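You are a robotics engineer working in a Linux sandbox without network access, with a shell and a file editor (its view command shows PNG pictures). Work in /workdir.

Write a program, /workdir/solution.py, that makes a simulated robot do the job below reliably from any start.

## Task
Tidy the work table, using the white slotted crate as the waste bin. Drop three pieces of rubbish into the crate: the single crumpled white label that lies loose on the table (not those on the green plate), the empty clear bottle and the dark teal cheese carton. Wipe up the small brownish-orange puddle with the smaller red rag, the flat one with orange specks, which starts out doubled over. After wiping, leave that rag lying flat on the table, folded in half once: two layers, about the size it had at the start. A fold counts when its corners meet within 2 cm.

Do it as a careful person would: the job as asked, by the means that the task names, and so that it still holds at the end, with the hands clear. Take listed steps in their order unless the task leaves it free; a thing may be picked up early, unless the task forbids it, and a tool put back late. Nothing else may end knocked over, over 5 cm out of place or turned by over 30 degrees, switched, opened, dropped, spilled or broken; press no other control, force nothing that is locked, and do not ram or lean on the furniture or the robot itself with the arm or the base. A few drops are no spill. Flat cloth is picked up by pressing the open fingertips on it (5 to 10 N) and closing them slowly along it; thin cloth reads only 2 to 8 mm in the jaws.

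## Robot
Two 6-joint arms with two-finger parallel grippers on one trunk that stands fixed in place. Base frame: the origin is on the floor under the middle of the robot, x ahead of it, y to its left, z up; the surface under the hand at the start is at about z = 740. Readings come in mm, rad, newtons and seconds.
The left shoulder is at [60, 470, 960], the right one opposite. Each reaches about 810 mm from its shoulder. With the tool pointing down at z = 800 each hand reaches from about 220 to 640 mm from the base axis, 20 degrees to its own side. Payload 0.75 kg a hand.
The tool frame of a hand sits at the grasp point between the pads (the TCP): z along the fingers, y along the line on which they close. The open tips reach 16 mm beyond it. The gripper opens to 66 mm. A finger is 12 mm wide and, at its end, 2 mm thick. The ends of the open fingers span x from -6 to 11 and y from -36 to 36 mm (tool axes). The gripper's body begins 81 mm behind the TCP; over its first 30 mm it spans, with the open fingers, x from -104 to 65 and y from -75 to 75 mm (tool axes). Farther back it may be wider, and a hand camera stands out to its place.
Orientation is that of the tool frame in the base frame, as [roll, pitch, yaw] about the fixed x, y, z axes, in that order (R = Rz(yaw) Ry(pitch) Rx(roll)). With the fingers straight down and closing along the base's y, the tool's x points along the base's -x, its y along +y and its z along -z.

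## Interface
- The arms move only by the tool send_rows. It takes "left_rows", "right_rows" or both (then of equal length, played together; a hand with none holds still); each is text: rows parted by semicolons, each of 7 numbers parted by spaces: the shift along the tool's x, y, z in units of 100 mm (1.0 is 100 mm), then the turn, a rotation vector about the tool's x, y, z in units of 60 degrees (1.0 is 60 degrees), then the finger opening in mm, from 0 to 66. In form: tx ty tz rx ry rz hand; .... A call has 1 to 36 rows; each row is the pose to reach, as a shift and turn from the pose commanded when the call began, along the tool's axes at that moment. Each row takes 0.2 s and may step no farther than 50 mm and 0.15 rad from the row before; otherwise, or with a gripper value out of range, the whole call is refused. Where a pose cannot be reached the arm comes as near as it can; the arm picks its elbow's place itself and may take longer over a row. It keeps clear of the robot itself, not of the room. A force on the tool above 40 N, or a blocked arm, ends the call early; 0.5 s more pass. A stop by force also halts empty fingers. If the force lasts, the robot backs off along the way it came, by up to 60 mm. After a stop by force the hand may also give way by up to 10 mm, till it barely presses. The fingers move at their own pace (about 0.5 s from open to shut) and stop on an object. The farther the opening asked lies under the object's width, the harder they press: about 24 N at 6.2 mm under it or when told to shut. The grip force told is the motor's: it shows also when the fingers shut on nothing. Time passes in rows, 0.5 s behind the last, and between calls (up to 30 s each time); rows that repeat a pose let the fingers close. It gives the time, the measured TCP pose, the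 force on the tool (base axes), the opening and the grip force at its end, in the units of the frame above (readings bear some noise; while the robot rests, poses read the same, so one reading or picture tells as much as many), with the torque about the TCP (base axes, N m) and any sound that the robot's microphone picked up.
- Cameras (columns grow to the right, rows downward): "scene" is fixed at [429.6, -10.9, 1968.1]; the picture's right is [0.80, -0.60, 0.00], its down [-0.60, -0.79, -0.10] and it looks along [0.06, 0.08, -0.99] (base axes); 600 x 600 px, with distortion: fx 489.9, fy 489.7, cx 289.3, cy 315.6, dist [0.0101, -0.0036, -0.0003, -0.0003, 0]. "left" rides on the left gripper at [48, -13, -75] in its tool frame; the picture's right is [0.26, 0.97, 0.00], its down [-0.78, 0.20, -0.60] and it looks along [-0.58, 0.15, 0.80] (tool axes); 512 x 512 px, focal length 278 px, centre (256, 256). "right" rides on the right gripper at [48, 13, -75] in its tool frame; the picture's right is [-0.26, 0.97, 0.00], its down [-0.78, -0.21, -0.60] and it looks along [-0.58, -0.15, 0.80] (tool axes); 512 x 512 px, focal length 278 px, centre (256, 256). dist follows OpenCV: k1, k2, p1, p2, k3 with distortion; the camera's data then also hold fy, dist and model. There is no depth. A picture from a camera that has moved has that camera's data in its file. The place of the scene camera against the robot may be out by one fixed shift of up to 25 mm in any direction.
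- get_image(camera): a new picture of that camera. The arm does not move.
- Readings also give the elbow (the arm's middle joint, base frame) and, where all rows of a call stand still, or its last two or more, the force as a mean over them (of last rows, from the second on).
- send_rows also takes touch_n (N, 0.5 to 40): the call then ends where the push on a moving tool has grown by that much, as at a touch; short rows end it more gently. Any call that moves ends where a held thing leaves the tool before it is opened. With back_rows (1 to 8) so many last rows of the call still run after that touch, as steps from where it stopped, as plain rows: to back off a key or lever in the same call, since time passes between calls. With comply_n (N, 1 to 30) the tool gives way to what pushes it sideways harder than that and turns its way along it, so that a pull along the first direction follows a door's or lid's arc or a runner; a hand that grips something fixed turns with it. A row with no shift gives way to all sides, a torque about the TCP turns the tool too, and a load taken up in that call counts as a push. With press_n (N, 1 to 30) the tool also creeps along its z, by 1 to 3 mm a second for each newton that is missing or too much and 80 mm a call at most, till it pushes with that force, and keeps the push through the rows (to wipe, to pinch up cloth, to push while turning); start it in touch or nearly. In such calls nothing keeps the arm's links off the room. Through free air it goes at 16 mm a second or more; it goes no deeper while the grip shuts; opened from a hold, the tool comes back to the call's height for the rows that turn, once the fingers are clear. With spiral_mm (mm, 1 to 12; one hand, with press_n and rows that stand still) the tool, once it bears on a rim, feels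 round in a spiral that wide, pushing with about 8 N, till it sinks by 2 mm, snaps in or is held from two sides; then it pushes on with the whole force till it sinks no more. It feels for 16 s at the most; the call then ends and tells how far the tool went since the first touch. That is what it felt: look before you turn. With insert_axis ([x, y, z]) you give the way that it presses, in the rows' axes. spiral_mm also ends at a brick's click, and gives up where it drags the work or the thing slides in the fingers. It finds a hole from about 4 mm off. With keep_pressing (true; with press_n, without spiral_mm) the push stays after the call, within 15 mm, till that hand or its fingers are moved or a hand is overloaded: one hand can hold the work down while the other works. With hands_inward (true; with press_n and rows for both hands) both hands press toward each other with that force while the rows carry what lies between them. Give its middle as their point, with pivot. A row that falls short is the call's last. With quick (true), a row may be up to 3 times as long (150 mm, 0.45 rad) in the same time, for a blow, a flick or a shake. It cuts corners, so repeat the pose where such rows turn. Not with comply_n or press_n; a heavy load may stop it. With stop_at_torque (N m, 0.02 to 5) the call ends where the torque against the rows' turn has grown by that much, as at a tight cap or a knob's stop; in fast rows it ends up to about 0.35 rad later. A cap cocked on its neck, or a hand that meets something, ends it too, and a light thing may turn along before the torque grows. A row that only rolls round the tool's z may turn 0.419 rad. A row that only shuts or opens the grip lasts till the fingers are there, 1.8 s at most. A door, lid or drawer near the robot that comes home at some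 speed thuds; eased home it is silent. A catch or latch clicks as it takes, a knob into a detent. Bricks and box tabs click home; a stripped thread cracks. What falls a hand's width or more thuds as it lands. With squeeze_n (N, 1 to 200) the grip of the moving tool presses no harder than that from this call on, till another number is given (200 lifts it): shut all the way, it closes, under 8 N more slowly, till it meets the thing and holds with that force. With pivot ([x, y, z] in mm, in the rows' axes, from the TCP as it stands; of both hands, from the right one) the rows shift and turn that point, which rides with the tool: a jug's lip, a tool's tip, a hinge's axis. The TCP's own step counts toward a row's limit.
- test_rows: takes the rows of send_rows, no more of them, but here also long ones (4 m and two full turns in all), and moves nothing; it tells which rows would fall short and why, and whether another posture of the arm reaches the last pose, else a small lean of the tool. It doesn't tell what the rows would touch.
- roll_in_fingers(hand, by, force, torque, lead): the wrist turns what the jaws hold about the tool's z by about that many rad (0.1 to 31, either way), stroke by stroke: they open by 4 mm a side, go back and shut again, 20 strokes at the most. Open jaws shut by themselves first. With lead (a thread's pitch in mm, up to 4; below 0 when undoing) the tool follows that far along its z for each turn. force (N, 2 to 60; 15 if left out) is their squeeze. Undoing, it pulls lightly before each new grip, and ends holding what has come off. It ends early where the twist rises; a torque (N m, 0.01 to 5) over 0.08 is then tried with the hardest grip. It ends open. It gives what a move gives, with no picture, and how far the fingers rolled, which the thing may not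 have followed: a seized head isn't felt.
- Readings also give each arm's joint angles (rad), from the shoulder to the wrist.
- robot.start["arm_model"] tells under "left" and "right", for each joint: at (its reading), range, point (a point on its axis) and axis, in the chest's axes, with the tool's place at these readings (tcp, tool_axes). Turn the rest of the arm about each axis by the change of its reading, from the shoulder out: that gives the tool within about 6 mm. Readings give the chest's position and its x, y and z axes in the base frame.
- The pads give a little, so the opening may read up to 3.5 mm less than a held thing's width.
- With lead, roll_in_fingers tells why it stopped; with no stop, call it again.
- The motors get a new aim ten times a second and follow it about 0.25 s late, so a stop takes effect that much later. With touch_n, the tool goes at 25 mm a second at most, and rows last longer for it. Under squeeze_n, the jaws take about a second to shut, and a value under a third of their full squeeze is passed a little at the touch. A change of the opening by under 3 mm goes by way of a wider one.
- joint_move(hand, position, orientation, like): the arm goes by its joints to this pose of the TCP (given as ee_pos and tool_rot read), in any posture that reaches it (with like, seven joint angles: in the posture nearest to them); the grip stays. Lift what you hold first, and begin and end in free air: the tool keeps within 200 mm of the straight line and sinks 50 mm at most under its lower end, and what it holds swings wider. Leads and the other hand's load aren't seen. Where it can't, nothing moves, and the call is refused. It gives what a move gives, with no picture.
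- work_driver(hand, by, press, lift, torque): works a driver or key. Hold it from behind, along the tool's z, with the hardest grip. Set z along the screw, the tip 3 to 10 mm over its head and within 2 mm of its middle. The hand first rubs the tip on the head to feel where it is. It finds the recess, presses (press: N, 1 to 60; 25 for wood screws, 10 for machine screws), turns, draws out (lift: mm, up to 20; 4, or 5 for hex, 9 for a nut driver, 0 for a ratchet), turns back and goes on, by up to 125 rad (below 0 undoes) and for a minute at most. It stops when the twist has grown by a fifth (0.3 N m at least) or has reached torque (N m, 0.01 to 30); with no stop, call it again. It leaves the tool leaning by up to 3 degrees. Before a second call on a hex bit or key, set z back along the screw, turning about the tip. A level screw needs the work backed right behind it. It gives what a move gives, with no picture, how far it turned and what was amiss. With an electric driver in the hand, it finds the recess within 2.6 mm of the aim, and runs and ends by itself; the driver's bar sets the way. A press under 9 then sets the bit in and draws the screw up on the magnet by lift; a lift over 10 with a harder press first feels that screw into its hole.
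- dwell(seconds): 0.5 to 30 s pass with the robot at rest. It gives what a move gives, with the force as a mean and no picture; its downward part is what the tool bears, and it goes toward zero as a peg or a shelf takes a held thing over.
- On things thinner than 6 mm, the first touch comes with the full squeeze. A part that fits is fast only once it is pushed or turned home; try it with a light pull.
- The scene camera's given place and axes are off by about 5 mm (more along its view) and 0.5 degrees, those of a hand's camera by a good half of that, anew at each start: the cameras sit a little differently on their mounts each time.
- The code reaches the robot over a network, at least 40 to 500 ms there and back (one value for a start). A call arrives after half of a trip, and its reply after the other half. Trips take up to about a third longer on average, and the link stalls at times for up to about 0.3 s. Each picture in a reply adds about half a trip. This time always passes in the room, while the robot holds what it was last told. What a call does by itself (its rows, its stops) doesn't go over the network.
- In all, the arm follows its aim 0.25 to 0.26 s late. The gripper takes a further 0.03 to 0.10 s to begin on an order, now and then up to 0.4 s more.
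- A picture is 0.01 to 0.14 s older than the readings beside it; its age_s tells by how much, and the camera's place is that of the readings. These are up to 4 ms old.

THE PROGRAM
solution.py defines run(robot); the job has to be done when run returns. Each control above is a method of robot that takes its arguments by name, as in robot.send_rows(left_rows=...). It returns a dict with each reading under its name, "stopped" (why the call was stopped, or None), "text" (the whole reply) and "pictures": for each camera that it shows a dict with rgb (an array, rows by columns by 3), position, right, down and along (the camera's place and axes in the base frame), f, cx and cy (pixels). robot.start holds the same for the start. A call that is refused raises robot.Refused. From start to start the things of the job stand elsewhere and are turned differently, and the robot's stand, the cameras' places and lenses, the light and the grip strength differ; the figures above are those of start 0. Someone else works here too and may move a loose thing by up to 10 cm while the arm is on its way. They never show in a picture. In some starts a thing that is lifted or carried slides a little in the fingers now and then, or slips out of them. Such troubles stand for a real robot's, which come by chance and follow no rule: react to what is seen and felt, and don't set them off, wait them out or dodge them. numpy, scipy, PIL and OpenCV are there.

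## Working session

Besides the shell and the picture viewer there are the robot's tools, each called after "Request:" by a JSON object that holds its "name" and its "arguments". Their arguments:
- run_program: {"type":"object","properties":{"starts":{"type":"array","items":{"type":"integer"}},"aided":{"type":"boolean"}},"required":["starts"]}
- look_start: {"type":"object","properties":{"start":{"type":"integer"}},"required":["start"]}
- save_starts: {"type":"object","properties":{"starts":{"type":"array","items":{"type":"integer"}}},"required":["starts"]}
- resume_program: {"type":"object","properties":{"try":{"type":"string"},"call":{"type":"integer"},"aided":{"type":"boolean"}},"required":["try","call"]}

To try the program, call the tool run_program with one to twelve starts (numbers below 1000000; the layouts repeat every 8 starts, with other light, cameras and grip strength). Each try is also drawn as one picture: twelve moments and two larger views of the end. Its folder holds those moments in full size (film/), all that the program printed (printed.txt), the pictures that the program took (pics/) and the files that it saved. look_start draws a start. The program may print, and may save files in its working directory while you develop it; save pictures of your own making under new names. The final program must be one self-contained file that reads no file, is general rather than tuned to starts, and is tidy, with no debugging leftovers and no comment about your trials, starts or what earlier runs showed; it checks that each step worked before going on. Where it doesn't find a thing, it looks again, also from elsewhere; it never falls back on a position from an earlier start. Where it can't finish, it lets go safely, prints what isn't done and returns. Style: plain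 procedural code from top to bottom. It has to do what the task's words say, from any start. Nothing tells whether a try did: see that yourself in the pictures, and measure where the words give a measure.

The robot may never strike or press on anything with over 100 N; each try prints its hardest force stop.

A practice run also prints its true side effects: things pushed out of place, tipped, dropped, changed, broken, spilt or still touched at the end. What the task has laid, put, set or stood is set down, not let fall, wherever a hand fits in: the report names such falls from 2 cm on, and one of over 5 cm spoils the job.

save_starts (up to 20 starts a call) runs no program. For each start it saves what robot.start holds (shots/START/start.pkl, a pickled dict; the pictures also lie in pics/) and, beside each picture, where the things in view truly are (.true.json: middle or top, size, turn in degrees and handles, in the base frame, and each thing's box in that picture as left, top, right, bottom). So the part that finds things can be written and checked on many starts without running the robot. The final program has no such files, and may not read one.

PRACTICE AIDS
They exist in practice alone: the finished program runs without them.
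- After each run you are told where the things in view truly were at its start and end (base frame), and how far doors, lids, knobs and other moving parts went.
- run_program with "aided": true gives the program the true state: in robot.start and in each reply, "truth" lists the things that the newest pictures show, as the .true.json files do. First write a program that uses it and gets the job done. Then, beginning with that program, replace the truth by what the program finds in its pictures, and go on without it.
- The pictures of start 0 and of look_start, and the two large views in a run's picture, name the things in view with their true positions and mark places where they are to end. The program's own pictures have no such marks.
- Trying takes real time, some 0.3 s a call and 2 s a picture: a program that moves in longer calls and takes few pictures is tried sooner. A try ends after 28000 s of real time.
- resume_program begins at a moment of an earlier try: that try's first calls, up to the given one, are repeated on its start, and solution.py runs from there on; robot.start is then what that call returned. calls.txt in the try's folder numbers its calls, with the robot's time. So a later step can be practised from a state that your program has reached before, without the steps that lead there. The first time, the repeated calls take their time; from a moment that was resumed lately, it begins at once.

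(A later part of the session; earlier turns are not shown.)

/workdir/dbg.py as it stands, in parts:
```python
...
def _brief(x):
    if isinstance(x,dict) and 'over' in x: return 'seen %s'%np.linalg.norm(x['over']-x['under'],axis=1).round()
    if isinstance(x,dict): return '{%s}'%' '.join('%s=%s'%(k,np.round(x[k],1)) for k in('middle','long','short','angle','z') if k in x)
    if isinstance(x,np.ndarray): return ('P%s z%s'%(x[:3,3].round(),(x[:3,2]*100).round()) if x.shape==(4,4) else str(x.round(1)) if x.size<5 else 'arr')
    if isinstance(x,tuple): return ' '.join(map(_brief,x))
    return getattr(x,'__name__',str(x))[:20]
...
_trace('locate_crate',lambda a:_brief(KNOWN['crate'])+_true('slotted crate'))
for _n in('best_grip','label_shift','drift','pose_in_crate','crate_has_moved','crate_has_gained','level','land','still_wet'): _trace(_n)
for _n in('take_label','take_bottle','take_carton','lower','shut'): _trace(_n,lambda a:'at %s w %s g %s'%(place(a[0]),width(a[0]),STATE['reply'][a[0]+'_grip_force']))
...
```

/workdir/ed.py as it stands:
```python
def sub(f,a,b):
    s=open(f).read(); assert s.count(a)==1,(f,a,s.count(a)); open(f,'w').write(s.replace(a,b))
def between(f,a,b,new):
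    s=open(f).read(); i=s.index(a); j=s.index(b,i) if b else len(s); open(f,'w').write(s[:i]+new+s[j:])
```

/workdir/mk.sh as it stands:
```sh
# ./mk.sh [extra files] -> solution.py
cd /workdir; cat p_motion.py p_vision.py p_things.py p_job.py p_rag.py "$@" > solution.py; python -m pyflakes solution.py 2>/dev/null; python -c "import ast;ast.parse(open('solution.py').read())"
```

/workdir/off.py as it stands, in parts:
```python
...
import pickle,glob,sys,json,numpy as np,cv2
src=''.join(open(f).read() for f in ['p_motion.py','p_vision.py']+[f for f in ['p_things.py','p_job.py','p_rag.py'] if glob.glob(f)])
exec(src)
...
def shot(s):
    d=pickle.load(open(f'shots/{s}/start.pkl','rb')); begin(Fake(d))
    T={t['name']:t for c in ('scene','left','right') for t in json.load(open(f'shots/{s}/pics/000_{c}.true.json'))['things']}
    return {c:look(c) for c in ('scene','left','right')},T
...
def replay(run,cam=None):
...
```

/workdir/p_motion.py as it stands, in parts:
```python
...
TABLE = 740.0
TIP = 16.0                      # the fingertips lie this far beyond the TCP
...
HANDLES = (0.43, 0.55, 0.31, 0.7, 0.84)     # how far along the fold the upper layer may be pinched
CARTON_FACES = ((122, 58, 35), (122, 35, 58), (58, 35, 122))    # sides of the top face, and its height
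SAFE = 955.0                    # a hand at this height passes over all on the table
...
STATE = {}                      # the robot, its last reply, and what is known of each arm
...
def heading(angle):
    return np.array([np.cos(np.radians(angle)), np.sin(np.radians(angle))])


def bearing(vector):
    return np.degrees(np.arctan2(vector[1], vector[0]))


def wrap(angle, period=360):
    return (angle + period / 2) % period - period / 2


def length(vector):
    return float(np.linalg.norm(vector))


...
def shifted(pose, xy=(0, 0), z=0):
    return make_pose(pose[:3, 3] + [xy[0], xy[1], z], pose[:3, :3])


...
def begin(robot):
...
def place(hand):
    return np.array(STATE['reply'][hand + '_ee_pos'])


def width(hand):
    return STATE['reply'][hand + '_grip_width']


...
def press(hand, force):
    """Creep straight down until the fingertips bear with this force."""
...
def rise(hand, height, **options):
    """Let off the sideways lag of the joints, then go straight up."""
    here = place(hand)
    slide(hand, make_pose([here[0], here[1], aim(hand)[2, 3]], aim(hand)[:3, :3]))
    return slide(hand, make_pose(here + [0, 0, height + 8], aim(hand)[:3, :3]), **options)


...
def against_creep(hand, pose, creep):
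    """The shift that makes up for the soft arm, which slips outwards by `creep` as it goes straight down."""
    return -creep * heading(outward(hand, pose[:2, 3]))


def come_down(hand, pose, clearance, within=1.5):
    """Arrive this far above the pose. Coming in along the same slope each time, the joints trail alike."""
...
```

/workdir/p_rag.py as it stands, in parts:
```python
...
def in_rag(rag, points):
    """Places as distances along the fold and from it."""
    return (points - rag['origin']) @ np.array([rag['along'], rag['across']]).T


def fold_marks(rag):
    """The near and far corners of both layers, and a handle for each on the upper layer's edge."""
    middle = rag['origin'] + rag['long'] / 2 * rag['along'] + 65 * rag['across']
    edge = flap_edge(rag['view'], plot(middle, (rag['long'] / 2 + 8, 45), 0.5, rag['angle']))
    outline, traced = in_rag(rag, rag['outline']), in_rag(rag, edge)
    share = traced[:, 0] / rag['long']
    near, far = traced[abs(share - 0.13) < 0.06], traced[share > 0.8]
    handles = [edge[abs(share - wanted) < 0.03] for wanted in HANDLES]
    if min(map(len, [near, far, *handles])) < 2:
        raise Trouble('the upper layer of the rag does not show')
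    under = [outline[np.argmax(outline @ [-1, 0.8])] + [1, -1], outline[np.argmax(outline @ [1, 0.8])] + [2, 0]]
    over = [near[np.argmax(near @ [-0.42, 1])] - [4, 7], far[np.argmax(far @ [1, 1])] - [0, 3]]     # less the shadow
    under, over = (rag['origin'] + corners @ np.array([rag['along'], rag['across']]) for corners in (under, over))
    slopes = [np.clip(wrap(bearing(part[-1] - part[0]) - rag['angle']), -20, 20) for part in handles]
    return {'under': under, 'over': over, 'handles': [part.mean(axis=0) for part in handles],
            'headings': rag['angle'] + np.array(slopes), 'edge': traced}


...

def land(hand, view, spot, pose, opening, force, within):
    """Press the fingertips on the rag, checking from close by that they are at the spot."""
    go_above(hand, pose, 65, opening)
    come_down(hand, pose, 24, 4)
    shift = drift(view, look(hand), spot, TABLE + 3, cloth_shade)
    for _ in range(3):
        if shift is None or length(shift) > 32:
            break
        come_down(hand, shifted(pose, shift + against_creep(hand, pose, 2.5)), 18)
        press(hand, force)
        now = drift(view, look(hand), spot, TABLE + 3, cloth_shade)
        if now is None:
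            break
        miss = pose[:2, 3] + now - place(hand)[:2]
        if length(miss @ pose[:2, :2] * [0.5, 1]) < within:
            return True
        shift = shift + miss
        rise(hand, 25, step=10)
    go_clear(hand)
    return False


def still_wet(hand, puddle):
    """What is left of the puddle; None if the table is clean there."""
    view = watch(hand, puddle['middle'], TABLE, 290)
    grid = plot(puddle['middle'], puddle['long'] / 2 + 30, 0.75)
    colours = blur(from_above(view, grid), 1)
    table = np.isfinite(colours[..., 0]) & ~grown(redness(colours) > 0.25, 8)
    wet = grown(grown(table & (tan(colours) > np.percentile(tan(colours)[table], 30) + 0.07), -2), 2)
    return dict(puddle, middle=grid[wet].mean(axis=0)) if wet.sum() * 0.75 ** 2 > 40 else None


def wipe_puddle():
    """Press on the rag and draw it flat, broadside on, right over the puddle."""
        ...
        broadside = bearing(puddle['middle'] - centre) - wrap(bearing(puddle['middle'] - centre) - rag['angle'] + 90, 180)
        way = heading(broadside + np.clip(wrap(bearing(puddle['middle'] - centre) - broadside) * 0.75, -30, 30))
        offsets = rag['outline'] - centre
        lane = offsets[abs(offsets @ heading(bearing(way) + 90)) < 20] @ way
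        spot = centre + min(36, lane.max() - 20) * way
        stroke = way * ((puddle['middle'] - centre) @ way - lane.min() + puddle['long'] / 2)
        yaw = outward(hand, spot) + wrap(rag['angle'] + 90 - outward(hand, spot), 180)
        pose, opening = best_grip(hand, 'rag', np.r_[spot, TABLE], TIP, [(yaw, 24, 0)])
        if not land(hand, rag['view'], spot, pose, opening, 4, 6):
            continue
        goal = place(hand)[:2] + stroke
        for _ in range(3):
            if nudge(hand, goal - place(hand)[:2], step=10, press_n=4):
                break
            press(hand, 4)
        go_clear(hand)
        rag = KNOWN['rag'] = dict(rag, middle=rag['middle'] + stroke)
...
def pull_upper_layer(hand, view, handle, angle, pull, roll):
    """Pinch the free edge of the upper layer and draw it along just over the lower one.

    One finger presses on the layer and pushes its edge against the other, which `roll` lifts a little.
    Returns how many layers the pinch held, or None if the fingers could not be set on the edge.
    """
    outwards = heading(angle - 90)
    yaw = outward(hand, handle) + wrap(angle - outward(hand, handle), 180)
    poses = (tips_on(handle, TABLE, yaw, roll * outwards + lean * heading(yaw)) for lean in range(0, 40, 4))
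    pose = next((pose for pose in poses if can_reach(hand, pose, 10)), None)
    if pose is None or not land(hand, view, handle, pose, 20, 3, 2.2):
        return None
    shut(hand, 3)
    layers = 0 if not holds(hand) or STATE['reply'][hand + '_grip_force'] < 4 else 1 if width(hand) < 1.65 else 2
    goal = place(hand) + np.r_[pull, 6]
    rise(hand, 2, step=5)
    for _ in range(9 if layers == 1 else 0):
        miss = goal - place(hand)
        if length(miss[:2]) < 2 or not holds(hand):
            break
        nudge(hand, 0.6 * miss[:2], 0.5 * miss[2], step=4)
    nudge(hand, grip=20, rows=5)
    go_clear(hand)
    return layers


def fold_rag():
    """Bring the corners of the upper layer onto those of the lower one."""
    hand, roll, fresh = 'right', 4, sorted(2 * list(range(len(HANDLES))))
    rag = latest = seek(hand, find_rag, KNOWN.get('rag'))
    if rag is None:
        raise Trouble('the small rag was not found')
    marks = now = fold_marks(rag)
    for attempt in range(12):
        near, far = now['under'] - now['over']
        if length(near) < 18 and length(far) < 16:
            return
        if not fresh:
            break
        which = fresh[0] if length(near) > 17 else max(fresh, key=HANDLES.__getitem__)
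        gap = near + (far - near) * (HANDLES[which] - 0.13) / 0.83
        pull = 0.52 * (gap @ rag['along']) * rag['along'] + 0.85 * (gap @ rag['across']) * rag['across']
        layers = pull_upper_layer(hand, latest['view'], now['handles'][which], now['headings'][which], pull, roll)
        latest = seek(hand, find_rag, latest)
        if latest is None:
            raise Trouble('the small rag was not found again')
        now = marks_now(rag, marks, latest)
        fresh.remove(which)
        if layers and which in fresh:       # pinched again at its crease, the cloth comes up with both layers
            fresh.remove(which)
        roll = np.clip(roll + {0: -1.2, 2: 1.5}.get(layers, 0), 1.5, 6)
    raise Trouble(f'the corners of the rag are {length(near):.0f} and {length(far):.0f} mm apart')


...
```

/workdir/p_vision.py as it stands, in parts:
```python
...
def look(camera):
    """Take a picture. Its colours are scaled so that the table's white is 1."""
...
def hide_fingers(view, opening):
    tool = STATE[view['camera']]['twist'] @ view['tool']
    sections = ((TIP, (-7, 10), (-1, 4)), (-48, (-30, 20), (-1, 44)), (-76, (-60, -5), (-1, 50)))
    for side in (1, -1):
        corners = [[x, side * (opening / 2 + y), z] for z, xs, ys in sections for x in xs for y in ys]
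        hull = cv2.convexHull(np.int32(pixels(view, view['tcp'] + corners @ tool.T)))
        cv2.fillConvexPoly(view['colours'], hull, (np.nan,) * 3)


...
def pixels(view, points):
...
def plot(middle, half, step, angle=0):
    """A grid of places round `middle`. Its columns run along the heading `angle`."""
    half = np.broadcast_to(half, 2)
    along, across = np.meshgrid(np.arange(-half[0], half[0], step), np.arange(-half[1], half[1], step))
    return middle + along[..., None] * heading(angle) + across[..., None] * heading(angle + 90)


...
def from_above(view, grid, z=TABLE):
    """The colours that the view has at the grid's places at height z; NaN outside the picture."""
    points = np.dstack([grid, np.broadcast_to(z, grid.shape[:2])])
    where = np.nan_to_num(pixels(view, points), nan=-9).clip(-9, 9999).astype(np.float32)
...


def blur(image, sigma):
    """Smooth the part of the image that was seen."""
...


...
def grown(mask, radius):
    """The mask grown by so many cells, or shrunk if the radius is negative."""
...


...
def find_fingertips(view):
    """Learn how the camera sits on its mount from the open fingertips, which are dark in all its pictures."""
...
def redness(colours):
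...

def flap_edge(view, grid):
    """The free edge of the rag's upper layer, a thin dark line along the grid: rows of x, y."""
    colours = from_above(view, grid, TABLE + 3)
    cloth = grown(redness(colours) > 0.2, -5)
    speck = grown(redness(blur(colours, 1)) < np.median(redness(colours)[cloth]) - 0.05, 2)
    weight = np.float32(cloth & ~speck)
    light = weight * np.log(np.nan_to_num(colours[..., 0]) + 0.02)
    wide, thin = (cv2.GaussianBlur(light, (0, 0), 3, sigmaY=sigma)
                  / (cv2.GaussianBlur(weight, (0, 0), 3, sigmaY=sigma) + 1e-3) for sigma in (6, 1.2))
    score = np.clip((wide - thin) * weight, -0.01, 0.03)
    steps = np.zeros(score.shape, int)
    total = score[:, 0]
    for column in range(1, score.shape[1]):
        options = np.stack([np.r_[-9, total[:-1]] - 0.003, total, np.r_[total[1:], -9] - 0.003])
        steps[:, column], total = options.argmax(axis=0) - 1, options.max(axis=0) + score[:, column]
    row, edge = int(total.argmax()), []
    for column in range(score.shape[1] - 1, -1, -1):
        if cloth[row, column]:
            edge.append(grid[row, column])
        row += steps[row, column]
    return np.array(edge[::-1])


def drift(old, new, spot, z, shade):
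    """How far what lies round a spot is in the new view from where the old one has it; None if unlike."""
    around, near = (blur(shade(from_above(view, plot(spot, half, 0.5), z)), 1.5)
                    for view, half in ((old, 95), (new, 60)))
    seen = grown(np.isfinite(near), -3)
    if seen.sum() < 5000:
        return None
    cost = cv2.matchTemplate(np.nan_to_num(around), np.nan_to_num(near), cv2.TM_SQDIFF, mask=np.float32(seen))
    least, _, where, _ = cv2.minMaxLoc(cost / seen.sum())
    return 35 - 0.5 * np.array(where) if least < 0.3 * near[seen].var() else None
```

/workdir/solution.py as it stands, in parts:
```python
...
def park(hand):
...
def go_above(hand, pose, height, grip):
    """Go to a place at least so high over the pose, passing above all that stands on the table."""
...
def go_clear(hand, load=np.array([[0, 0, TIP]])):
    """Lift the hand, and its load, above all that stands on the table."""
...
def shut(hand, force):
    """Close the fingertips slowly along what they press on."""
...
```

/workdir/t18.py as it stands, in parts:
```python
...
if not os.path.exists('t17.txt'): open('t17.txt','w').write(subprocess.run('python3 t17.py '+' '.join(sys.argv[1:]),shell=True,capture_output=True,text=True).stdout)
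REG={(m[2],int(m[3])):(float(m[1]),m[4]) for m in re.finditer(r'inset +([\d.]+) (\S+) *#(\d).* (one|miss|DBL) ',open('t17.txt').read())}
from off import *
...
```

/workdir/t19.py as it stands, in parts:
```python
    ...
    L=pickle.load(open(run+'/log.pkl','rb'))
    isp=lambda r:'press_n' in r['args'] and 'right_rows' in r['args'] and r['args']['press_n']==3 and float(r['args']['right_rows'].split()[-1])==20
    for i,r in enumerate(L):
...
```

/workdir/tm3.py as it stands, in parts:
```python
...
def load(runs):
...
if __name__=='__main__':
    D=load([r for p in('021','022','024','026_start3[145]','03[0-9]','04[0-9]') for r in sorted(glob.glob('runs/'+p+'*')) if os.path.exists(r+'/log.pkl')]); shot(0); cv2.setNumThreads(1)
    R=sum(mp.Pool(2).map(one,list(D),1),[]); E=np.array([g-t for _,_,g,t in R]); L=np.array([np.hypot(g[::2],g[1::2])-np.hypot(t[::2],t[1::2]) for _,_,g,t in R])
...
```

```bash
cd /workdir && cp p_vision.py old3_p_vision.py && cp p_rag.py old3_p_rag.py && python3 - <<'EOF'
from ed import *
between('p_vision.py','def flap_edge(','    steps = np.zeros(score.shape, int)','''def flap_edge(view, grid):
    """The free edge of the rag's upper layer, a thin dark line along the grid: rows of x, y."""
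    colours = from_above(view, grid, TABLE + 4)
    cloth = grown(redness(colours) > 0.2, -4)
    speck = grown(redness(blur(colours, 1)) < blur(np.where(cloth, redness(colours), np.nan), 12) - 0.04, 1)
    plain = np.float32(cloth & ~speck)
    total, weight = (cv2.GaussianBlur(part, (0, 0), 3, sigmaY=1.3)
                     for part in (plain * np.log(np.nan_to_num(colours[..., 0]) + 0.02), plain))
    light = np.where(weight > 0.5, total / (weight + 1e-3), np.nan)
    score = np.pad(np.nan_to_num((light[6:] + light[:-6]) / 2 - light[3:-3]).clip(-0.01, 0.02), ((3, 3), (0, 0)))
''')
sub('p_vision.py',"options = np.stack([np.r_[-9, total[:-1]] - 0.003, total, np.r_[total[1:], -9] - 0.003])","options = np.stack([np.r_[-9, total[:-1]] - 0.004, total, np.r_[total[1:], -9] - 0.004])")
EOF
cat > t20.py <<'EOF'
# first-view corner marks, old and new edge tracer
from tm3 import *
import warnings; warnings.simplefilter('ignore')
D=load([r for p in('021','022','024','026_start3[145]','03[0-9]','04[0-9]') for r in sorted(glob.glob('runs/'+p+'*')) if os.path.exists(r+'/log.pkl')]); shot(0)
import off
s=open('old3_p_vision.py').read(); new=off.flap_edge; exec(s[s.index('def flap_edge'):s.index('def drift')],off.__dict__); old=off.flap_edge
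for name,f in (('old',old),('new',new)):
    off.flap_edge=f; E=[]
    for run,K in D.items():
        if not K: continue
        k=K[0]; STATE.update(right=k['arm']); c=k['true']
        try: m=fold_marks(k)
        except Trouble: print('fail',run); continue
        g=in_rag(k,m['over']-m['under']+k['origin']).ravel(); tg=in_rag(k,(c[[1,2]]-c[[0,3]])[:,:2]+k['origin']).ravel()
        E.append(np.r_[g-tg,in_rag(k,np.array(m['handles']))[:,1],wrap(m['headings']-k['angle'])])
    E=np.array(E); print(name,len(E),'\n mean',np.median(E,0),'\n sd',E.std(0),'\n max',abs(E-np.median(E,0)).max(0))
EOF
python3 t20.py
```

```text
old 39 
 mean [ -1.4  -1.5   2.3  -1.6  45.9  42.6  55.2  49.1  58.7  14.   -7.1  15.6 -18.4 -15.6] 
 sd [0.8 1.4 1.5 1.9 0.4 0.6 0.5 1.  0.5 2.5 3.5 2.8 2.5 2.1] 
 max [ 1.9  3.3  3.9  4.3  1.1  1.4  1.   3.1  1.1  6.   8.5 10.9  6.7  4.4]
new 39 
 mean [ -1.6  -2.5   2.3  -0.6  46.1  42.5  55.3  49.1  58.   11.8  -9.5  14.  -18.4 -14. ] 
 sd [6.8 1.6 1.3 2.  0.5 0.7 0.5 1.2 0.5 3.  4.4 4.2 4.6 2. ] 
 max [17.9  3.7  3.5  5.2  1.2  1.4  1.3  2.9  1.1  8.2 10.3 11.7 18.4  6. ]
```

```bash
cd /workdir && cp old3_p_vision.py p_vision.py && cat > t21.py <<'EOF'
import sys,re
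REG={(m[2],int(m[3])):(float(m[1]),m[4]) for m in re.finditer(r'inset +([\d.]+) (\S+) *#(\d).* (one|miss|DBL) ',open('t17.txt').read())}
from off import *
import warnings; warnings.simplefilter('ignore')
CACHE=pickle.load(open('t17.pkl','rb'))
def trace(colours,breadth,local,shr=5):
    cloth = grown(redness(colours) > 0.2, -shr)
    speck = grown(redness(blur(colours, 1)) < (blur(np.where(cloth,redness(colours),np.nan),12) if local else np.median(redness(colours)[cloth])) - 0.05, 2)
    weight = np.float32(cloth & ~speck)
    light = weight * np.log(np.nan_to_num(colours[..., 0]) + 0.02)
    wide, thin = (cv2.GaussianBlur(light, (0, 0), 3, sigmaY=sigma)/ (cv2.GaussianBlur(weight, (0, 0), 3, sigmaY=sigma) + 1e-3) for sigma in (breadth, 1.2))
    score = np.clip((wide - thin) * weight, -0.01, 0.03)
    steps = np.zeros(score.shape, int); total = score[:, 0]
    for column in range(1, score.shape[1]):
        options = np.stack([np.r_[-9, total[:-1]] - 0.003, total, np.r_[total[1:], -9] - 0.003])
        steps[:, column], total = options.argmax(axis=0) - 1, options.max(axis=0) + score[:, column]
    row, edge = int(total.argmax()), []
    for column in range(score.shape[1] - 1, -1, -1):
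        edge.append(row); row += steps[row, column]
    return np.array(edge[::-1]),score
for b,local,x1,m1 in ((2.2,0,24,4),(2.2,1,24,4),(2.2,1,-8,-8),(3,1,-8,-8),(3,0,-8,-8),(6,0,-12,-12),(6,0,-16,-16)):
  E=[]
  for run in CACHE:
    for c in CACHE.get(run,[]):
        key=(run[5:].replace('_start',':'),c['k'])
        if key not in REG or (REG[key][1]=='DBL' and c['k']): continue
        C=np.float32(c['C'])[90-26:90+26,120-70:120+x1]
        e,sc=trace(C,b,local); ins=c['open']/2+(26-np.mean(e[70+m1-(24 if m1>0 else 14):70+m1]))/2
        E.append((ins,REG[key][0],REG[key][1],key))
  d=np.array([e[0]-e[1] for e in E]); print(b,local,x1,np.median(d).round(1),np.percentile(abs(d-np.median(d)),[50,80,95]))
  print('   ',' '.join('%.1f%s'%(e[0],e[2][0]) for e in sorted(E)))
EOF
python3 t21.py
```

```text
2.2 0 24 5.3 [2.2 3.8 5.3]
    12.9m 13.2o 13.3D 13.3m 13.4o 13.4o 13.4o 13.4m 13.6o 13.7m 13.8o 13.8m 13.9o 14.0o 14.0m 14.1m 14.1m 14.1o 14.3m 14.3m 14.3m 14.4m 14.4o 14.4m 14.5o 14.5o 14.6o 14.6m 14.6o 14.6m 14.7m 14.7o 14.7m 14.7m 14.8o 14.8o 14.8o 14.9m 14.9m 14.9o 14.9o 15.0o 15.1m 15.1m 15.2m 15.3m 15.4o 15.4m 15.5o 15.7D 15.8o
2.2 1 24 5.3 [2.2 3.8 5.3]
    12.9m 13.2o 13.3D 13.3m 13.4o 13.4o 13.4o 13.4m 13.6o 13.7m 13.8o 13.8m 13.9o 14.0o 14.0m 14.1m 14.1m 14.1o 14.3m 14.3m 14.3m 14.4m 14.4o 14.4m 14.5o 14.5o 14.6o 14.6m 14.6o 14.6m 14.7m 14.7o 14.7m 14.7m 14.8o 14.8o 14.8o 14.9m 14.9m 14.9o 14.9o 15.0o 15.1m 15.1m 15.2m 15.3m 15.4o 15.4m 15.5o 15.7D 15.8o
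2.2 1 -8 1.2 [0.5 1.2 1.8]
    4.7m 4.9m 5.0m 5.0m 5.4m 5.6m 6.3o 6.3m 6.7m 7.0m 7.1o 7.2m 7.8m 8.0m 8.4o 9.0m 9.1o 9.4o 9.4o 9.4o 9.5o 9.5o 9.5o 9.6o 9.8o 9.8o 10.2o 10.7o 10.7o 10.7o 10.7o 10.8m 11.0m 11.5m 11.6o 11.8m 11.8o 12.4o 12.5o 12.6o 12.7m 13.1m 13.3D 13.3o 13.6m 14.2m 14.4m 14.5m 14.9m 14.9D 15.2m
3 1 -8 1.4 [0.8 1.5 3.3]
    5.0m 5.1m 5.1m 5.2m 5.2o 5.4m 5.6m 6.0o 6.4m 7.1o 7.1m 7.2m 7.2m 7.9m 8.0m 8.5o 9.0m 9.2o 9.5o 9.5o 9.5o 9.6o 9.7o 9.8o 9.9o 10.2o 10.6o 10.9o 11.1m 11.1m 11.3o 11.8o 12.6o 12.7o 12.7m 13.0o 13.1m 13.3o 13.3D 13.4o 13.6m 13.7m 13.8o 13.9o 14.2m 14.3m 14.6m 14.7m 14.8m 15.2m 15.4D
3 0 -8 1.4 [0.8 1.5 3.3]
    5.0m 5.1m 5.1m 5.2m 5.2o 5.4m 5.6m 6.0o 6.4m 7.1o 7.1m 7.2m 7.2m 7.9m 8.0m 8.5o 9.0m 9.2o 9.5o 9.5o 9.5o 9.6o 9.7o 9.8o 9.9o 10.2o 10.6o 10.9o 11.1m 11.1m 11.3o 11.8o 12.6o 12.7o 12.7m 13.0o 13.1m 13.3o 13.3D 13.4o 13.6m 13.7m 13.8o 13.9o 14.2m 14.3m 14.6m 14.7m 14.8m 15.2m 15.4D
6 0 -12 1.3 [0.8 1.4 2.7]
    4.8m 4.9m 4.9m 5.1o 5.3m 5.3m 5.4m 6.0o 6.6m 6.7m 7.1m 7.2o 7.8m 7.9m 8.1m 8.4o 8.7m 9.4o 9.4o 9.4o 9.8o 9.8o 9.8o 9.9o 10.2o 10.2o 10.5o 10.9o 10.9m 11.1o 11.3o 11.3m 11.7m 12.1o 12.1m 12.1o 12.4o 12.8o 12.9D 13.1o 13.2m 13.2o 13.2m 13.4m 13.6m 13.9o 14.2m 14.4m 14.7m 15.1D 15.2m
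6 0 -16 1.0 [0.7 1.3 1.9]
    4.3o 4.6m 4.7m 4.7m 5.2m 5.3m 6.1m 6.4m 6.6m 7.0m 7.0m 7.1o 7.2o 7.6m 7.8m 8.0o 8.9o 8.9m 8.9o 9.1o 9.4o 9.5o 9.7o 9.8o 9.9o 9.9o 10.3o 10.3o 10.5m 10.6o 10.6o 10.7o 11.3m 11.5o 11.5o 11.6m 11.7o 12.1m 12.4o 12.7o 12.7m 12.9D 13.0m 13.1m 13.6m 14.1o 14.1m 14.2m 14.7m 15.2D 15.2m
```

```bash
cd /workdir && cat > t20.py <<'EOF'
# first-view corner marks, old and new edge tracer
from tm3 import *
import warnings; warnings.simplefilter('ignore')
D=load([r for p in('021','022','024','026_start3[145]','03[0-9]','04[0-9]') for r in sorted(glob.glob('runs/'+p+'*')) if os.path.exists(r+'/log.pkl')]); shot(0)
import off
def mk(shr,s,d,top,pen):
  def flap_edge(view, grid):
    colours = from_above(view, grid, TABLE + 3)
    cloth = grown(redness(colours) > 0.2, -shr)
    speck = grown(redness(blur(colours, 1)) < np.median(redness(colours)[cloth]) - 0.05, 2)
    plain = np.float32(cloth & ~speck)
    total, weight = (cv2.GaussianBlur(part, (0, 0), 3, sigmaY=s)
                     for part in (plain * np.log(np.nan_to_num(colours[..., 0]) + 0.02), plain))
    light = np.where(weight > 0.5, total / (weight + 1e-3), np.nan)
    score = np.pad(np.nan_to_num((light[2*d:] + light[:-2*d]) / 2 - light[d:-d]).clip(-0.01, top), ((d, d), (0, 0)))
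    steps = np.zeros(score.shape, int)
    total = score[:, 0]
    for column in range(1, score.shape[1]):
        options = np.stack([np.r_[-9, total[:-1]] - pen, total, np.r_[total[1:], -9] - pen])
        steps[:, column], total = options.argmax(axis=0) - 1, options.max(axis=0) + score[:, column]
    row, edge = int(total.argmax()), []
    for column in range(score.shape[1] - 1, -1, -1):
        if cloth[row, column]:
            edge.append(grid[row, column])
        row += steps[row, column]
    return np.array(edge[::-1])
  return flap_edge
for p in ((5,1.3,3,.02,.003),(7,1.3,3,.02,.003),(5,1.5,4,.03,.003),(7,1.5,4,.03,.003),(7,1.3,3,.03,.002)):
    off.flap_edge=mk(*p); E=[]
    for run,K in D.items():
        if not K: continue
        k=K[0]; STATE.update(right=k['arm']); c=k['true']
        try: m=fold_marks(k)
        except Trouble: print('fail',run); continue
        g=in_rag(k,m['over']-m['under']+k['origin']).ravel(); tg=in_rag(k,(c[[1,2]]-c[[0,3]])[:,:2]+k['origin']).ravel()
        E.append(np.r_[g-tg,in_rag(k,np.array(m['handles']))[:,1],wrap(m['headings']-k['angle'])])
    E=np.array(E); print(p,len(E),'\n mean',np.median(E,0),'\n sd',E.std(0),'\n max',abs(E-np.median(E,0)).max(0))
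EOF
python3 t20.py
```

```text
(5, 1.3, 3, 0.02, 0.003) 39 
 mean [ -1.4  -2.5   1.8  -0.2  46.1  42.4  55.3  49.   57.6   9.5 -11.8  17.7 -16.3 -14. ] 
 sd [4.8 1.5 1.4 2.  0.5 0.6 0.6 1.2 0.5 3.9 4.2 3.8 4.9 3. ] 
 max [16.8  3.7  3.5  5.7  1.1  1.1  1.6  3.   1.1 10.5  8.2 15.4 13.9  6.9]
(7, 1.3, 3, 0.02, 0.003) 39 
 mean [ -1.5  -2.5   0.5  -0.2  46.1  42.4  55.3  49.   57.6   9.5 -11.8  17.7 -16.3 -14. ] 
 sd [5.7 1.5 1.4 1.5 0.5 0.6 0.6 1.2 0.5 3.9 4.2 3.9 4.9 3.1] 
 max [17.9  3.7  2.9  3.7  1.1  1.1  1.6  3.   1.2 10.5  8.2 15.4 13.9  6.9]
(5, 1.5, 4, 0.03, 0.003) 39 
 mean [ -1.2  -2.    1.8  -0.3  46.3  42.3  55.4  48.9  58.1   9.5 -14.   18.4 -16.3 -14. ] 
 sd [1.  1.4 1.3 2.2 0.5 0.6 0.6 1.2 0.5 4.1 3.7 4.2 6.3 2.3] 
 max [ 3.8  3.3  3.1  6.   1.2  1.4  1.3  3.   1.1 11.8  9.3 13.7 30.3  6. ]
(7, 1.5, 4, 0.03, 0.003) 39 
 mean [ -1.2  -2.    0.8  -0.1  46.3  42.3  55.4  48.9  58.1   9.5 -14.   18.4 -16.3 -14. ] 
 sd [1.  1.4 1.2 1.8 0.5 0.6 0.6 1.2 0.5 4.1 3.7 4.3 6.3 2.3] 
 max [ 3.8  3.3  2.7  5.7  1.2  1.4  1.3  3.   1.1 11.8  9.3 13.7 30.3  6. ]
(7, 1.3, 3, 0.03, 0.002) 39 
 mean [ -2.8  -3.5   0.6  -0.2  46.   42.3  55.1  49.   57.4   9.5 -11.8  15.6 -17.7 -14. ] 
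 sd [5.2 1.5 1.3 1.5 0.5 0.6 0.6 1.2 0.5 3.8 4.3 3.8 6.5 2. ] 
 max [16.2  4.6  2.8  3.7  1.1  1.1  1.6  3.   1.  10.5  8.2 10.9 31.8  6. ]
```

```bash
cd /workdir && python3 - <<'EOF'
from ed import *
between('p_vision.py','def flap_edge(','    steps = np.zeros(score.shape, int)','''def flap_edge(view, grid, shadowed=False):
    """The free edge of the rag's upper layer, a thin dark line along the grid: rows of x, y.

    Where the fingers cast their soft shadows, only what is darker than both of its sides counts.
    """
    colours = from_above(view, grid, TABLE + 3)
    cloth = grown(redness(colours) > 0.2, -2 if shadowed else -5)
    speck = grown(redness(blur(colours, 1)) < np.median(redness(colours)[cloth]) - 0.05, 2)
    weight = np.float32(cloth & ~speck)
    light = weight * np.log(np.nan_to_num(colours[..., 0]) + 0.02)
    covers = [cv2.GaussianBlur(weight, (0, 0), 3, sigmaY=sigma) + 1e-3 for sigma in (6, 1.2)]
    wide, thin = (cv2.GaussianBlur(light, (0, 0), 3, sigmaY=sigma) / cover for sigma, cover in zip((6, 1.2), covers))
    if shadowed:
        sides = np.pad(np.where(covers[1] > 0.5, thin, np.nan), ((3, 3), (0, 0)), constant_values=np.nan)
        wide = (sides[6:] + sides[:-6]) / 2
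    score = np.nan_to_num((wide - thin) * weight).clip(-0.01, 0.03)
''')
sub('p_rag.py','def land(hand, view, spot, pose, opening, force, within):','''def inset_of(hand, view, outwards):
    """How far inside the upper layer's edge the inner fingertip stands."""
    tool = STATE[hand]['twist'] @ view['tool']
    tips, near = (view['tcp'] + TIP * tool[:, 2])[:2], heading(bearing(tool[:, 0]))
    edge = flap_edge(view, plot(tips + 11.5 * near, (23.5, 13), 0.5, bearing(near)), shadowed=True) - tips
    beside = edge[abs(edge @ near - 4) < 6]
    return width(hand) / 2 + np.mean(beside @ outwards) if len(beside) else None


def land(hand, view, spot, pose, opening, force, within):''')
EOF
cat > t22.py <<'EOF'
import sys,re
REG={(m[2],int(m[3])):(float(m[1]),m[4]) for m in re.finditer(r'inset +([\d.]+) (\S+) *#(\d).* (one|miss|DBL) ',open('t17.txt').read())}
from off import *
import os,warnings; warnings.simplefilter('ignore')
if os.path.exists('t22.pkl'): V=pickle.load(open('t22.pkl','rb')); shot(0)
else:
  V=[]
  for run in pickle.load(open('t17.pkl','rb')):
    L=pickle.load(open(run+'/log.pkl','rb')); M=None
    Is=[i for i,r in enumerate(L) if 'press_n' in r['args'] and 'right_rows' in r['args'] and float(r['args']['right_rows'].split()[-1])==0 and float(r['args']['right_rows'].split(';')[0].split()[-1])>12][:4]
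    if not Is: continue
    for i,v,T in replay(run,'right'):
        if M is None and STATE['right']['mount'].any(): find_fingertips(v); M=STATE['right']['mount'].copy()
        if i+1 not in Is: continue
        key=(run[5:].replace('_start',':'),Is.index(i+1)); STATE['right']['mount']=M
        W=dict(v,colours=v.pop('whole')); hide_fingers(W,width('right'))
        if key in REG: V.append((key,W,{k:np.copy(STATE['right'][k]) for k in('twist','mount')},width('right')))
  pickle.dump(V,open('t22.pkl','wb'))
E=[]
for key,v,arm,w in V:
    if REG[key][1]=='DBL' and key[1]: continue
    STATE['right'].update(arm); STATE['reply']=dict(STATE['reply'],right_grip_width=w); A=arm['twist']@v['tool']; o=heading(bearing(A[:,1]*(1 if A[1,1]<0 else -1)))
    E.append((inset_of('right',v,o),*REG[key],key))
d=np.array([e[0]-e[1] for e in E]); print(np.median(d).round(1),np.percentile(abs(d-np.median(d)),[50,80,95]),[(e[3],round(e[0],1),e[1]) for e,x in zip(E,d) if abs(x-np.median(d))>1.5])
print('   ',' '.join('%.1f%s'%(e[0],e[2][0]) for e in sorted(E)))
EOF
python3 t22.py
```

```text
1.0 [0.4 0.7 1.9] [(('024:20', 0), np.float64(9.1), 9.9), (('030:37', 1), np.float64(7.4), 3.7), (('030:39', 1), np.float64(7.8), 4.6), (('033:33', 1), np.float64(11.5), 8.8), (('037:109', 1), np.float64(8.5), 9.5)]
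    5.0m 5.2m 5.4m 5.5m 5.6m 5.9m 6.4m 6.4o 6.8m 7.2m 7.4m 7.4m 7.4m 7.8m 8.2o 8.5o 8.7o 8.9o 9.0o 9.1o 9.4o 9.5o 9.6o 9.6o 9.7o 9.7o 9.8o 10.0o 10.2m 10.4o 10.5o 10.6o 10.7o 11.2m 11.5m 11.5o 11.9o 12.0m 12.1o 12.3m 12.3m 12.7m 12.8o 13.1o 13.3m 13.4m 13.5D 14.2m 14.4m 15.3m 15.5D
```

```bash
cd /workdir && python3 - <<'EOF'
from ed import *
between('p_rag.py','def inset_of(','def still_wet(','''def inset_of(hand, view, outwards):
    """How far inside the upper layer's edge the inner fingertip stands; NaN if the edge does not show."""
    tool = STATE[hand]['twist'] @ view['tool']
    tips, near = (view['tcp'] + TIP * tool[:, 2])[:2], heading(bearing(tool[:, 0]))
    edge = flap_edge(view, plot(tips + 11.5 * near, (23.5, 13), 0.5, bearing(near)), shadowed=True)
    beside = [(point - tips) @ outwards for point in edge if abs((point - tips) @ near - 4) < 6]
    return width(hand) / 2 + np.mean(beside) if beside else np.nan


def land(hand, view, spot, pose, opening, force, outwards=None):
    """Press the fingertips on the rag, checking from close by that they are at the spot.

    Given the way `outwards` across the upper layer's edge, they are set astride that edge to the millimetre.
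    """
    go_above(hand, pose, 65, opening)
    come_down(hand, pose, 24, 4)
    shift = drift(view, look(hand), spot, TABLE + 3, cloth_shade)
    for allowed_miss in (0.9, 0.9, 1.0, 1.2, 1.5, 2.0):
        if shift is None or length(shift) > 32:
            break
        come_down(hand, shifted(pose, shift + against_creep(hand, pose, 2.8)), 18, 0.9)
        press(hand, force)
        close = look(hand)
        now = drift(view, close, spot, TABLE + 3, cloth_shade)
        if now is None:
            break
        miss = pose[:2, 3] + now - place(hand)[:2]
        if outwards is None:
            if length(miss) < 7:
                return True
        else:
            more = inset_of(hand, close, outwards) - INSET - miss @ outwards
            miss += more * outwards if abs(more) < 6 else 0
            if abs(miss @ outwards) < allowed_miss and length(miss) < 4.5:
                return True
        shift = shift + miss
        rise(hand, 25, step=10)
    go_clear(hand)
    return False


''')
sub('p_rag.py',"land(hand, rag['view'], spot, pose, opening, 4, 6)","land(hand, rag['view'], spot, pose, opening, 4)")
sub('p_rag.py',"""    outwards = heading(angle - 90)
    yaw =""","""    outwards = heading(angle - 90)
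    handle = handle + 1.9 * outwards
    yaw =""")
sub('p_rag.py',"land(hand, view, handle, pose, 20, 3, 2.2)","land(hand, view, handle, pose, 20, 3, outwards)")
sub('p_rag.py',"sorted(2 * list(range(len(HANDLES))))","[0, 0, 0, 1, 1, 2, 2, 3, 3, 4, 4]")
sub('p_rag.py',"""        if layers and which in fresh:       # pinched again at its crease, the cloth comes up with both layers
            fresh.remove(which)
""","""        if layers:      # pinched again at its crease, the cloth comes up with both layers
            fresh = [other for other in fresh if other != which]
""")
sub('p_motion.py',"CARTON_FACES =","INSET = 9.4                     # pinched farther in or nearer to its edge, the upper layer escapes the jaws\nCARTON_FACES =")
sub('dbg.py',"'land','still_wet')","'land','still_wet','inset_of')")
sub('dbg.py',"    if isinstance(x,tuple)","    if isinstance(x,float): return '%.1f'%x\n    if isinstance(x,tuple)")
sub('p_vision.py',"""        hull = cv2.convexHull(np.int32(pixels(view, view['tcp'] + corners @ tool.T)))
""","""        outline = pixels(view, view['tcp'] + corners @ tool.T)
        hull = cv2.convexHull(np.int32(outline[np.isfinite(outline[:, 0])]))
""")
EOF
cat > x_rag.py <<'EOF'


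def _run(robot):
    begin(robot); park('left')
    try:
        wipe_puddle(); fold_rag()
    except Trouble as t: print('TROUBLE',t)
    print(' '.join(n.split('->')[1].split('TRUE')[0].split('] w')[-1].strip() +('|' if 'pull_upper' in n else '') for n in NOTE if 'pull_upper' in n or 'shut(' in n or 'inset_of' in n))
EOF
./mk.sh dbg.py x_rag.py; python3 -c "
import solution"
```

```text
(no output)
```

Request:
{"name": "run_program", "arguments": {"starts": [112,113,114,115,116,117,118,119,124,126,120,122], "aided": true}}

```text
start 112: the program ran to its end; ended at 103 s after 66 calls; force stops 0; side effects: none; picture: runs/038_start112/film.png
truly, at the start (base frame, mm): crumpled label middle [360.0, 200.0, 742.0], its own corners [[342.0, 220.0, 740.0], [338.0, 183.0, 742.0], [378.0, 180.0, 742.0], [382.0, 216.0, 740.0]], 100% lying open; slotted crate middle [785.0, 331.0, 812.0], turned -6.0 degrees; empty bottle middle [432.0, 248.0, 817.0], turned -44.0 degrees; cheese carton middle [320.0, 100.0, 757.0], turned -90.0 degrees; small rag middle [380.0, -20.0, 742.0], its own corners [[278.0, -24.0, 740.0], [300.0, -20.0, 743.0], [465.0, -64.0, 744.0], [446.0, -92.0, 740.0]], 69% lying open; white work table top [587.0, -84.0, 740.0], turned -90.0 degrees; bottle cap middle [432.0, 248.0, 888.0], turned -44.0 degrees; paper label middle [542.0, -142.0, 751.0], its own corners [[557.0, -165.0, 745.0], [565.0, -126.0, 748.0], [528.0, -120.0, 762.0], [518.0, -157.0, 753.0]], 100% lying open; paper label middle [526.0, -175.0, 750.0], its own corners [[505.0, -192.0, 756.0], [510.0, -153.0, 756.0], [548.0, -157.0, 746.0], [543.0, -197.0, 745.0]], 100% lying open; paper label middle [540.0, -152.0, 751.0], its own corners [[516.0,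 -141.0, 761.0], [552.0, -126.0, 752.0], [566.0, -163.0, 746.0], [528.0, -177.0, 749.0]], 100% lying open; glue cap middle [461.0, -271.0, 753.0], turned -57.0 degrees
truly, at the end (base frame, mm): crumpled label middle [360.0, 200.0, 742.0], its own corners [[342.0, 220.0, 740.0], [338.0, 183.0, 742.0], [378.0, 180.0, 742.0], [382.0, 216.0, 740.0]], 100% lying open; slotted crate middle [785.0, 331.0, 812.0], turned -6.0 degrees; empty bottle middle [432.0, 248.0, 817.0], turned -44.0 degrees; cheese carton middle [320.0, 100.0, 757.0], turned -90.0 degrees; small rag middle [328.0, -227.0, 744.0], its own corners [[232.0, -227.0, 741.0], [243.0, -224.0, 743.0], [387.0, -295.0, 744.0], [397.0, -289.0, 740.0]], 59% lying open; white work table top [587.0, -84.0, 740.0], turned -90.0 degrees; glue cap middle [461.0, -271.0, 753.0], turned -57.0 degrees; paper label middle [526.0, -175.0, 750.0], its own corners [[505.0, -192.0, 756.0], [510.0, -153.0, 756.0], [548.0, -157.0, 746.0], [543.0, -197.0, 745.0]], 100% lying open; paper label middle [537.0, -206.0, 748.0], its own corners [[516.0, -188.0, 753.0], [520.0, -228.0, 753.0], [559.0, -224.0, 746.0], [554.0, -184.0, 743.0]], 100% lying open; paper label middle [545.0, -219.0, 748.0], its own corners [[521.0, -204.0, 751.0], [531.0, -243.0, 753.0], [569.0, -233.0, 746.0], [559.0, -194.0, 745.0]], 100% lying open; paper label middle [540.0, -152.0, 751.0], its own corners [[516.0, -141.0, 761.0], [552.0, -126.0, 752.0], [566.0, -163.0, 746.0], [528.0, -177.0, 749.0]], 100% lying open; paper label middle [542.0, -142.0, 751.0], its own corners [[557.0, -165.0, 745.0], [565.0, -126.0, 748.0], [528.0, -120.0, 762.0], [518.0, -157.0, 753.0]], 100% lying open; paper label middle [553.0, -232.0, 749.0], its own corners [[565.0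, -207.0, 746.0], [528.0, -219.0, 752.0], [542.0, -256.0, 757.0], [578.0, -245.0, 746.0]], 100% lying open; paper label middle [556.0, -237.0, 748.0], its own corners [[583.0, -244.0, 744.0], [562.0, -210.0, 743.0], [529.0, -231.0, 751.0], [551.0, -265.0, 753.0]], 100% lying open; paper label middle [554.0, -193.0, 745.0], its own corners [[566.0, -219.0, 744.0], [529.0, -205.0, 750.0], [543.0, -168.0, 746.0], [580.0, -182.0, 743.0]], 100% lying open; paper label middle [565.0, -163.0, 745.0], its own corners [[575.0, -189.0, 744.0], [591.0, -152.0, 744.0], [554.0, -137.0, 749.0], [539.0, -174.0, 748.0]], 100% lying open
7.7 9.7 0.5 g 33.0 1|
TRUE [10. -5. -9.  8.] = [12. 12.] top 757 open 0.59 calls 67 cpu 6

start 113: the program ran to its end; ended at 135 s after 74 calls; force stops 0; side effects: none; picture: runs/038_start113/film.png
truly, at the start (base frame, mm): crumpled label middle [360.0, 250.0, 742.0], its own corners [[342.0, 270.0, 740.0], [338.0, 233.0, 742.0], [378.0, 230.0, 742.0], [382.0, 266.0, 740.0]], 100% lying open; slotted crate middle [785.0, 295.0, 812.0], turned -91.0 degrees; empty bottle middle [426.0, 203.0, 817.0], turned -29.0 degrees; cheese carton middle [320.0, 150.0, 757.0], turned -90.0 degrees; small rag middle [380.0, 30.0, 742.0], its own corners [[278.0, 26.0, 740.0], [300.0, 30.0, 743.0], [465.0, -14.0, 744.0], [446.0, -42.0, 740.0]], 69% lying open; white work table top [587.0, -34.0, 740.0], turned -90.0 degrees; bottle cap middle [426.0, 203.0, 888.0], turned -29.0 degrees; paper label middle [526.0, -125.0, 750.0], its own corners [[505.0, -142.0, 756.0], [510.0, -103.0, 756.0], [548.0, -107.0, 746.0], [543.0, -147.0, 745.0]], 100% lying open; paper label middle [542.0, -92.0, 751.0], its own corners [[557.0,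 -115.0, 745.0], [565.0, -76.0, 748.0], [528.0, -70.0, 762.0], [518.0, -107.0, 753.0]], 100% lying open; glue cap middle [461.0, -221.0, 753.0], turned -57.0 degrees; paper label middle [540.0, -102.0, 751.0], its own corners [[516.0, -91.0, 761.0], [552.0, -76.0, 752.0], [566.0, -113.0, 746.0], [528.0, -127.0, 749.0]], 100% lying open; paper label middle [537.0, -156.0, 748.0], its own corners [[516.0, -138.0, 753.0], [520.0, -178.0, 753.0], [559.0, -174.0, 746.0], [554.0, -134.0, 743.0]], 100% lying open; paper label middle [581.0, -65.0, 750.0], its own corners [[608.0, -57.0, 750.0], [573.0, -39.0, 759.0], [554.0, -73.0, 751.0], [589.0, -91.0, 743.0]], 100% lying open; paper label middle [565.0, -113.0, 745.0], its own corners [[575.0, -139.0, 744.0], [591.0, -102.0, 744.0], [554.0, -87.0, 749.0], [539.0, -124.0, 748.0]], 100% lying open; paper label middle [545.0, -169.0, 748.0], its own corners [[521.0, -154.0, 751.0], [531.0, -193.0, 753.0], [569.0, -183.0, 746.0], [559.0, -144.0, 745.0]], 100% lying open; paper label middle [554.0, -143.0, 745.0], its own corners [[566.0, -169.0, 744.0], [529.0, -155.0, 750.0], [543.0, -118.0, 746.0], [580.0, -132.0, 743.0]], 100% lying open
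truly, at the end (base frame, mm): crumpled label middle [360.0, 250.0, 742.0], its own corners [[342.0, 270.0, 740.0], [338.0, 233.0, 742.0], [378.0, 230.0, 742.0], [382.0, 266.0, 740.0]], 100% lying open; slotted crate middle [785.0, 295.0, 812.0], turned -91.0 degrees; empty bottle middle [426.0, 203.0, 817.0], turned -29.0 degrees; cheese carton middle [320.0, 150.0, 757.0], turned -90.0 degrees; small rag middle [330.0, -176.0, 743.0], its own corners [[232.0, -173.0, 741.0], [245.0, -172.0, 742.0], [401.0, -239.0, 744.0], [394.0, -243.0, 740.0]], 60% lying open; white work table top [587.0, -34.0, 740.0], turned -90.0 degrees; glue cap middle [461.0, -221.0, 753.0], turned -57.0 degrees; paper label middle [526.0, -125.0, 750.0], its own corners [[505.0, -142.0, 756.0], [510.0, -103.0, 756.0], [548.0, -107.0, 746.0], [543.0, -147.0, 745.0]], 100% lying open; paper label middle [537.0, -156.0, 748.0], its own corners [[516.0, -138.0, 753.0], [520.0, -178.0, 753.0], [559.0, -174.0, 746.0], [554.0, -134.0, 743.0]], 100% lying open; paper label middle [545.0, -169.0, 748.0], its own corners [[521.0, -154.0, 751.0], [531.0, -193.0, 753.0], [569.0, -183.0, 746.0], [559.0, -144.0, 745.0]], 100% lying open; paper label middle [540.0, -102.0, 751.0], its own corners [[516.0, -91.0, 761.0], [552.0, -76.0, 752.0], [566.0, -113.0, 746.0], [528.0, -127.0, 749.0]], 100% lying open; paper label middle [553.0, -182.0, 749.0], its own corners [[565.0, -157.0, 746.0], [528.0, -169.0, 752.0], [542.0, -206.0, 757.0], [578.0, -195.0, 746.0]], 100% lying open; paper label middle [542.0, -92.0, 751.0], its own corners [[557.0, -115.0, 745.0], [565.0, -76.0, 748.0], [528.0, -70.0, 762.0], [518.0, -107.0, 753.0]], 100% lying open; paper label middle [556.0, -187.0, 748.0], its own corners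 [[583.0, -194.0, 744.0], [562.0, -160.0, 743.0], [529.0, -181.0, 751.0], [551.0, -215.0, 753.0]], 100% lying open; paper label middle [554.0, -143.0, 745.0], its own corners [[566.0, -169.0, 744.0], [529.0, -155.0, 750.0], [543.0, -118.0, 746.0], [580.0, -132.0, 743.0]], 100% lying open; paper label middle [570.0, -171.0, 745.0], its own corners [[575.0, -199.0, 747.0], [598.0, -166.0, 743.0], [565.0, -143.0, 744.0], [543.0, -176.0, 749.0]], 100% lying open
9.7 1.5 g 24.9 1|
TRUE [12. -4.  6. -5.] = [13.  9.] top 759 open 0.6 calls 75 cpu 6

start 114: the program ran to its end; ended at 91 s after 62 calls; force stops 0; side effects: none; picture: runs/038_start114/film.png
truly, at the start (base frame, mm): crumpled label middle [360.0, 250.0, 742.0], its own corners [[342.0, 270.0, 740.0], [338.0, 233.0, 742.0], [378.0, 230.0, 742.0], [382.0, 266.0, 740.0]], 100% lying open; slotted crate middle [751.0, 270.0, 812.0], turned 91.0 degrees; empty bottle middle [428.0, 197.0, 817.0], turned -171.0 degrees; cheese carton middle [320.0, 150.0, 757.0], turned -90.0 degrees; small rag middle [380.0, 30.0, 742.0], its own corners [[278.0, 26.0, 740.0], [300.0, 30.0, 743.0], [465.0, -14.0, 744.0], [446.0, -42.0, 740.0]], 69% lying open; white work table top [587.0, -34.0, 740.0], turned -90.0 degrees; bottle cap middle [428.0, 197.0, 888.0], turned -171.0 degrees; glue cap middle [461.0, -221.0, 753.0], turned -57.0 degrees; paper label middle [526.0, -125.0, 750.0], its own corners [[505.0, -142.0, 756.0], [510.0, -103.0, 756.0], [548.0, -107.0, 746.0], [543.0, -147.0, 745.0]], 100% lying open; paper label middle [540.0, -102.0, 751.0], its own corners [[516.0, -91.0, 761.0], [552.0, -76.0, 752.0], [566.0, -113.0, 746.0], [528.0, -127.0, 749.0]], 100% lying open; paper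 label middle [542.0, -92.0, 751.0], its own corners [[557.0, -115.0, 745.0], [565.0, -76.0, 748.0], [528.0, -70.0, 762.0], [518.0, -107.0, 753.0]], 100% lying open; paper label middle [537.0, -156.0, 748.0], its own corners [[516.0, -138.0, 753.0], [520.0, -178.0, 753.0], [559.0, -174.0, 746.0], [554.0, -134.0, 743.0]], 100% lying open; paper label middle [545.0, -169.0, 748.0], its own corners [[521.0, -154.0, 751.0], [531.0, -193.0, 753.0], [569.0, -183.0, 746.0], [559.0, -144.0, 745.0]], 100% lying open; paper label middle [554.0, -143.0, 745.0], its own corners [[566.0, -169.0, 744.0], [529.0, -155.0, 750.0], [543.0, -118.0, 746.0], [580.0, -132.0, 743.0]], 100% lying open; paper label middle [565.0, -113.0, 745.0], its own corners [[575.0, -139.0, 744.0], [591.0, -102.0, 744.0], [554.0, -87.0, 749.0], [539.0, -124.0, 748.0]], 100% lying open; paper label middle [567.0, -119.0, 746.0], its own corners [[545.0, -137.0, 746.0], [585.0, -141.0, 744.0], [589.0, -101.0, 745.0], [549.0, -98.0, 749.0]], 100% lying open
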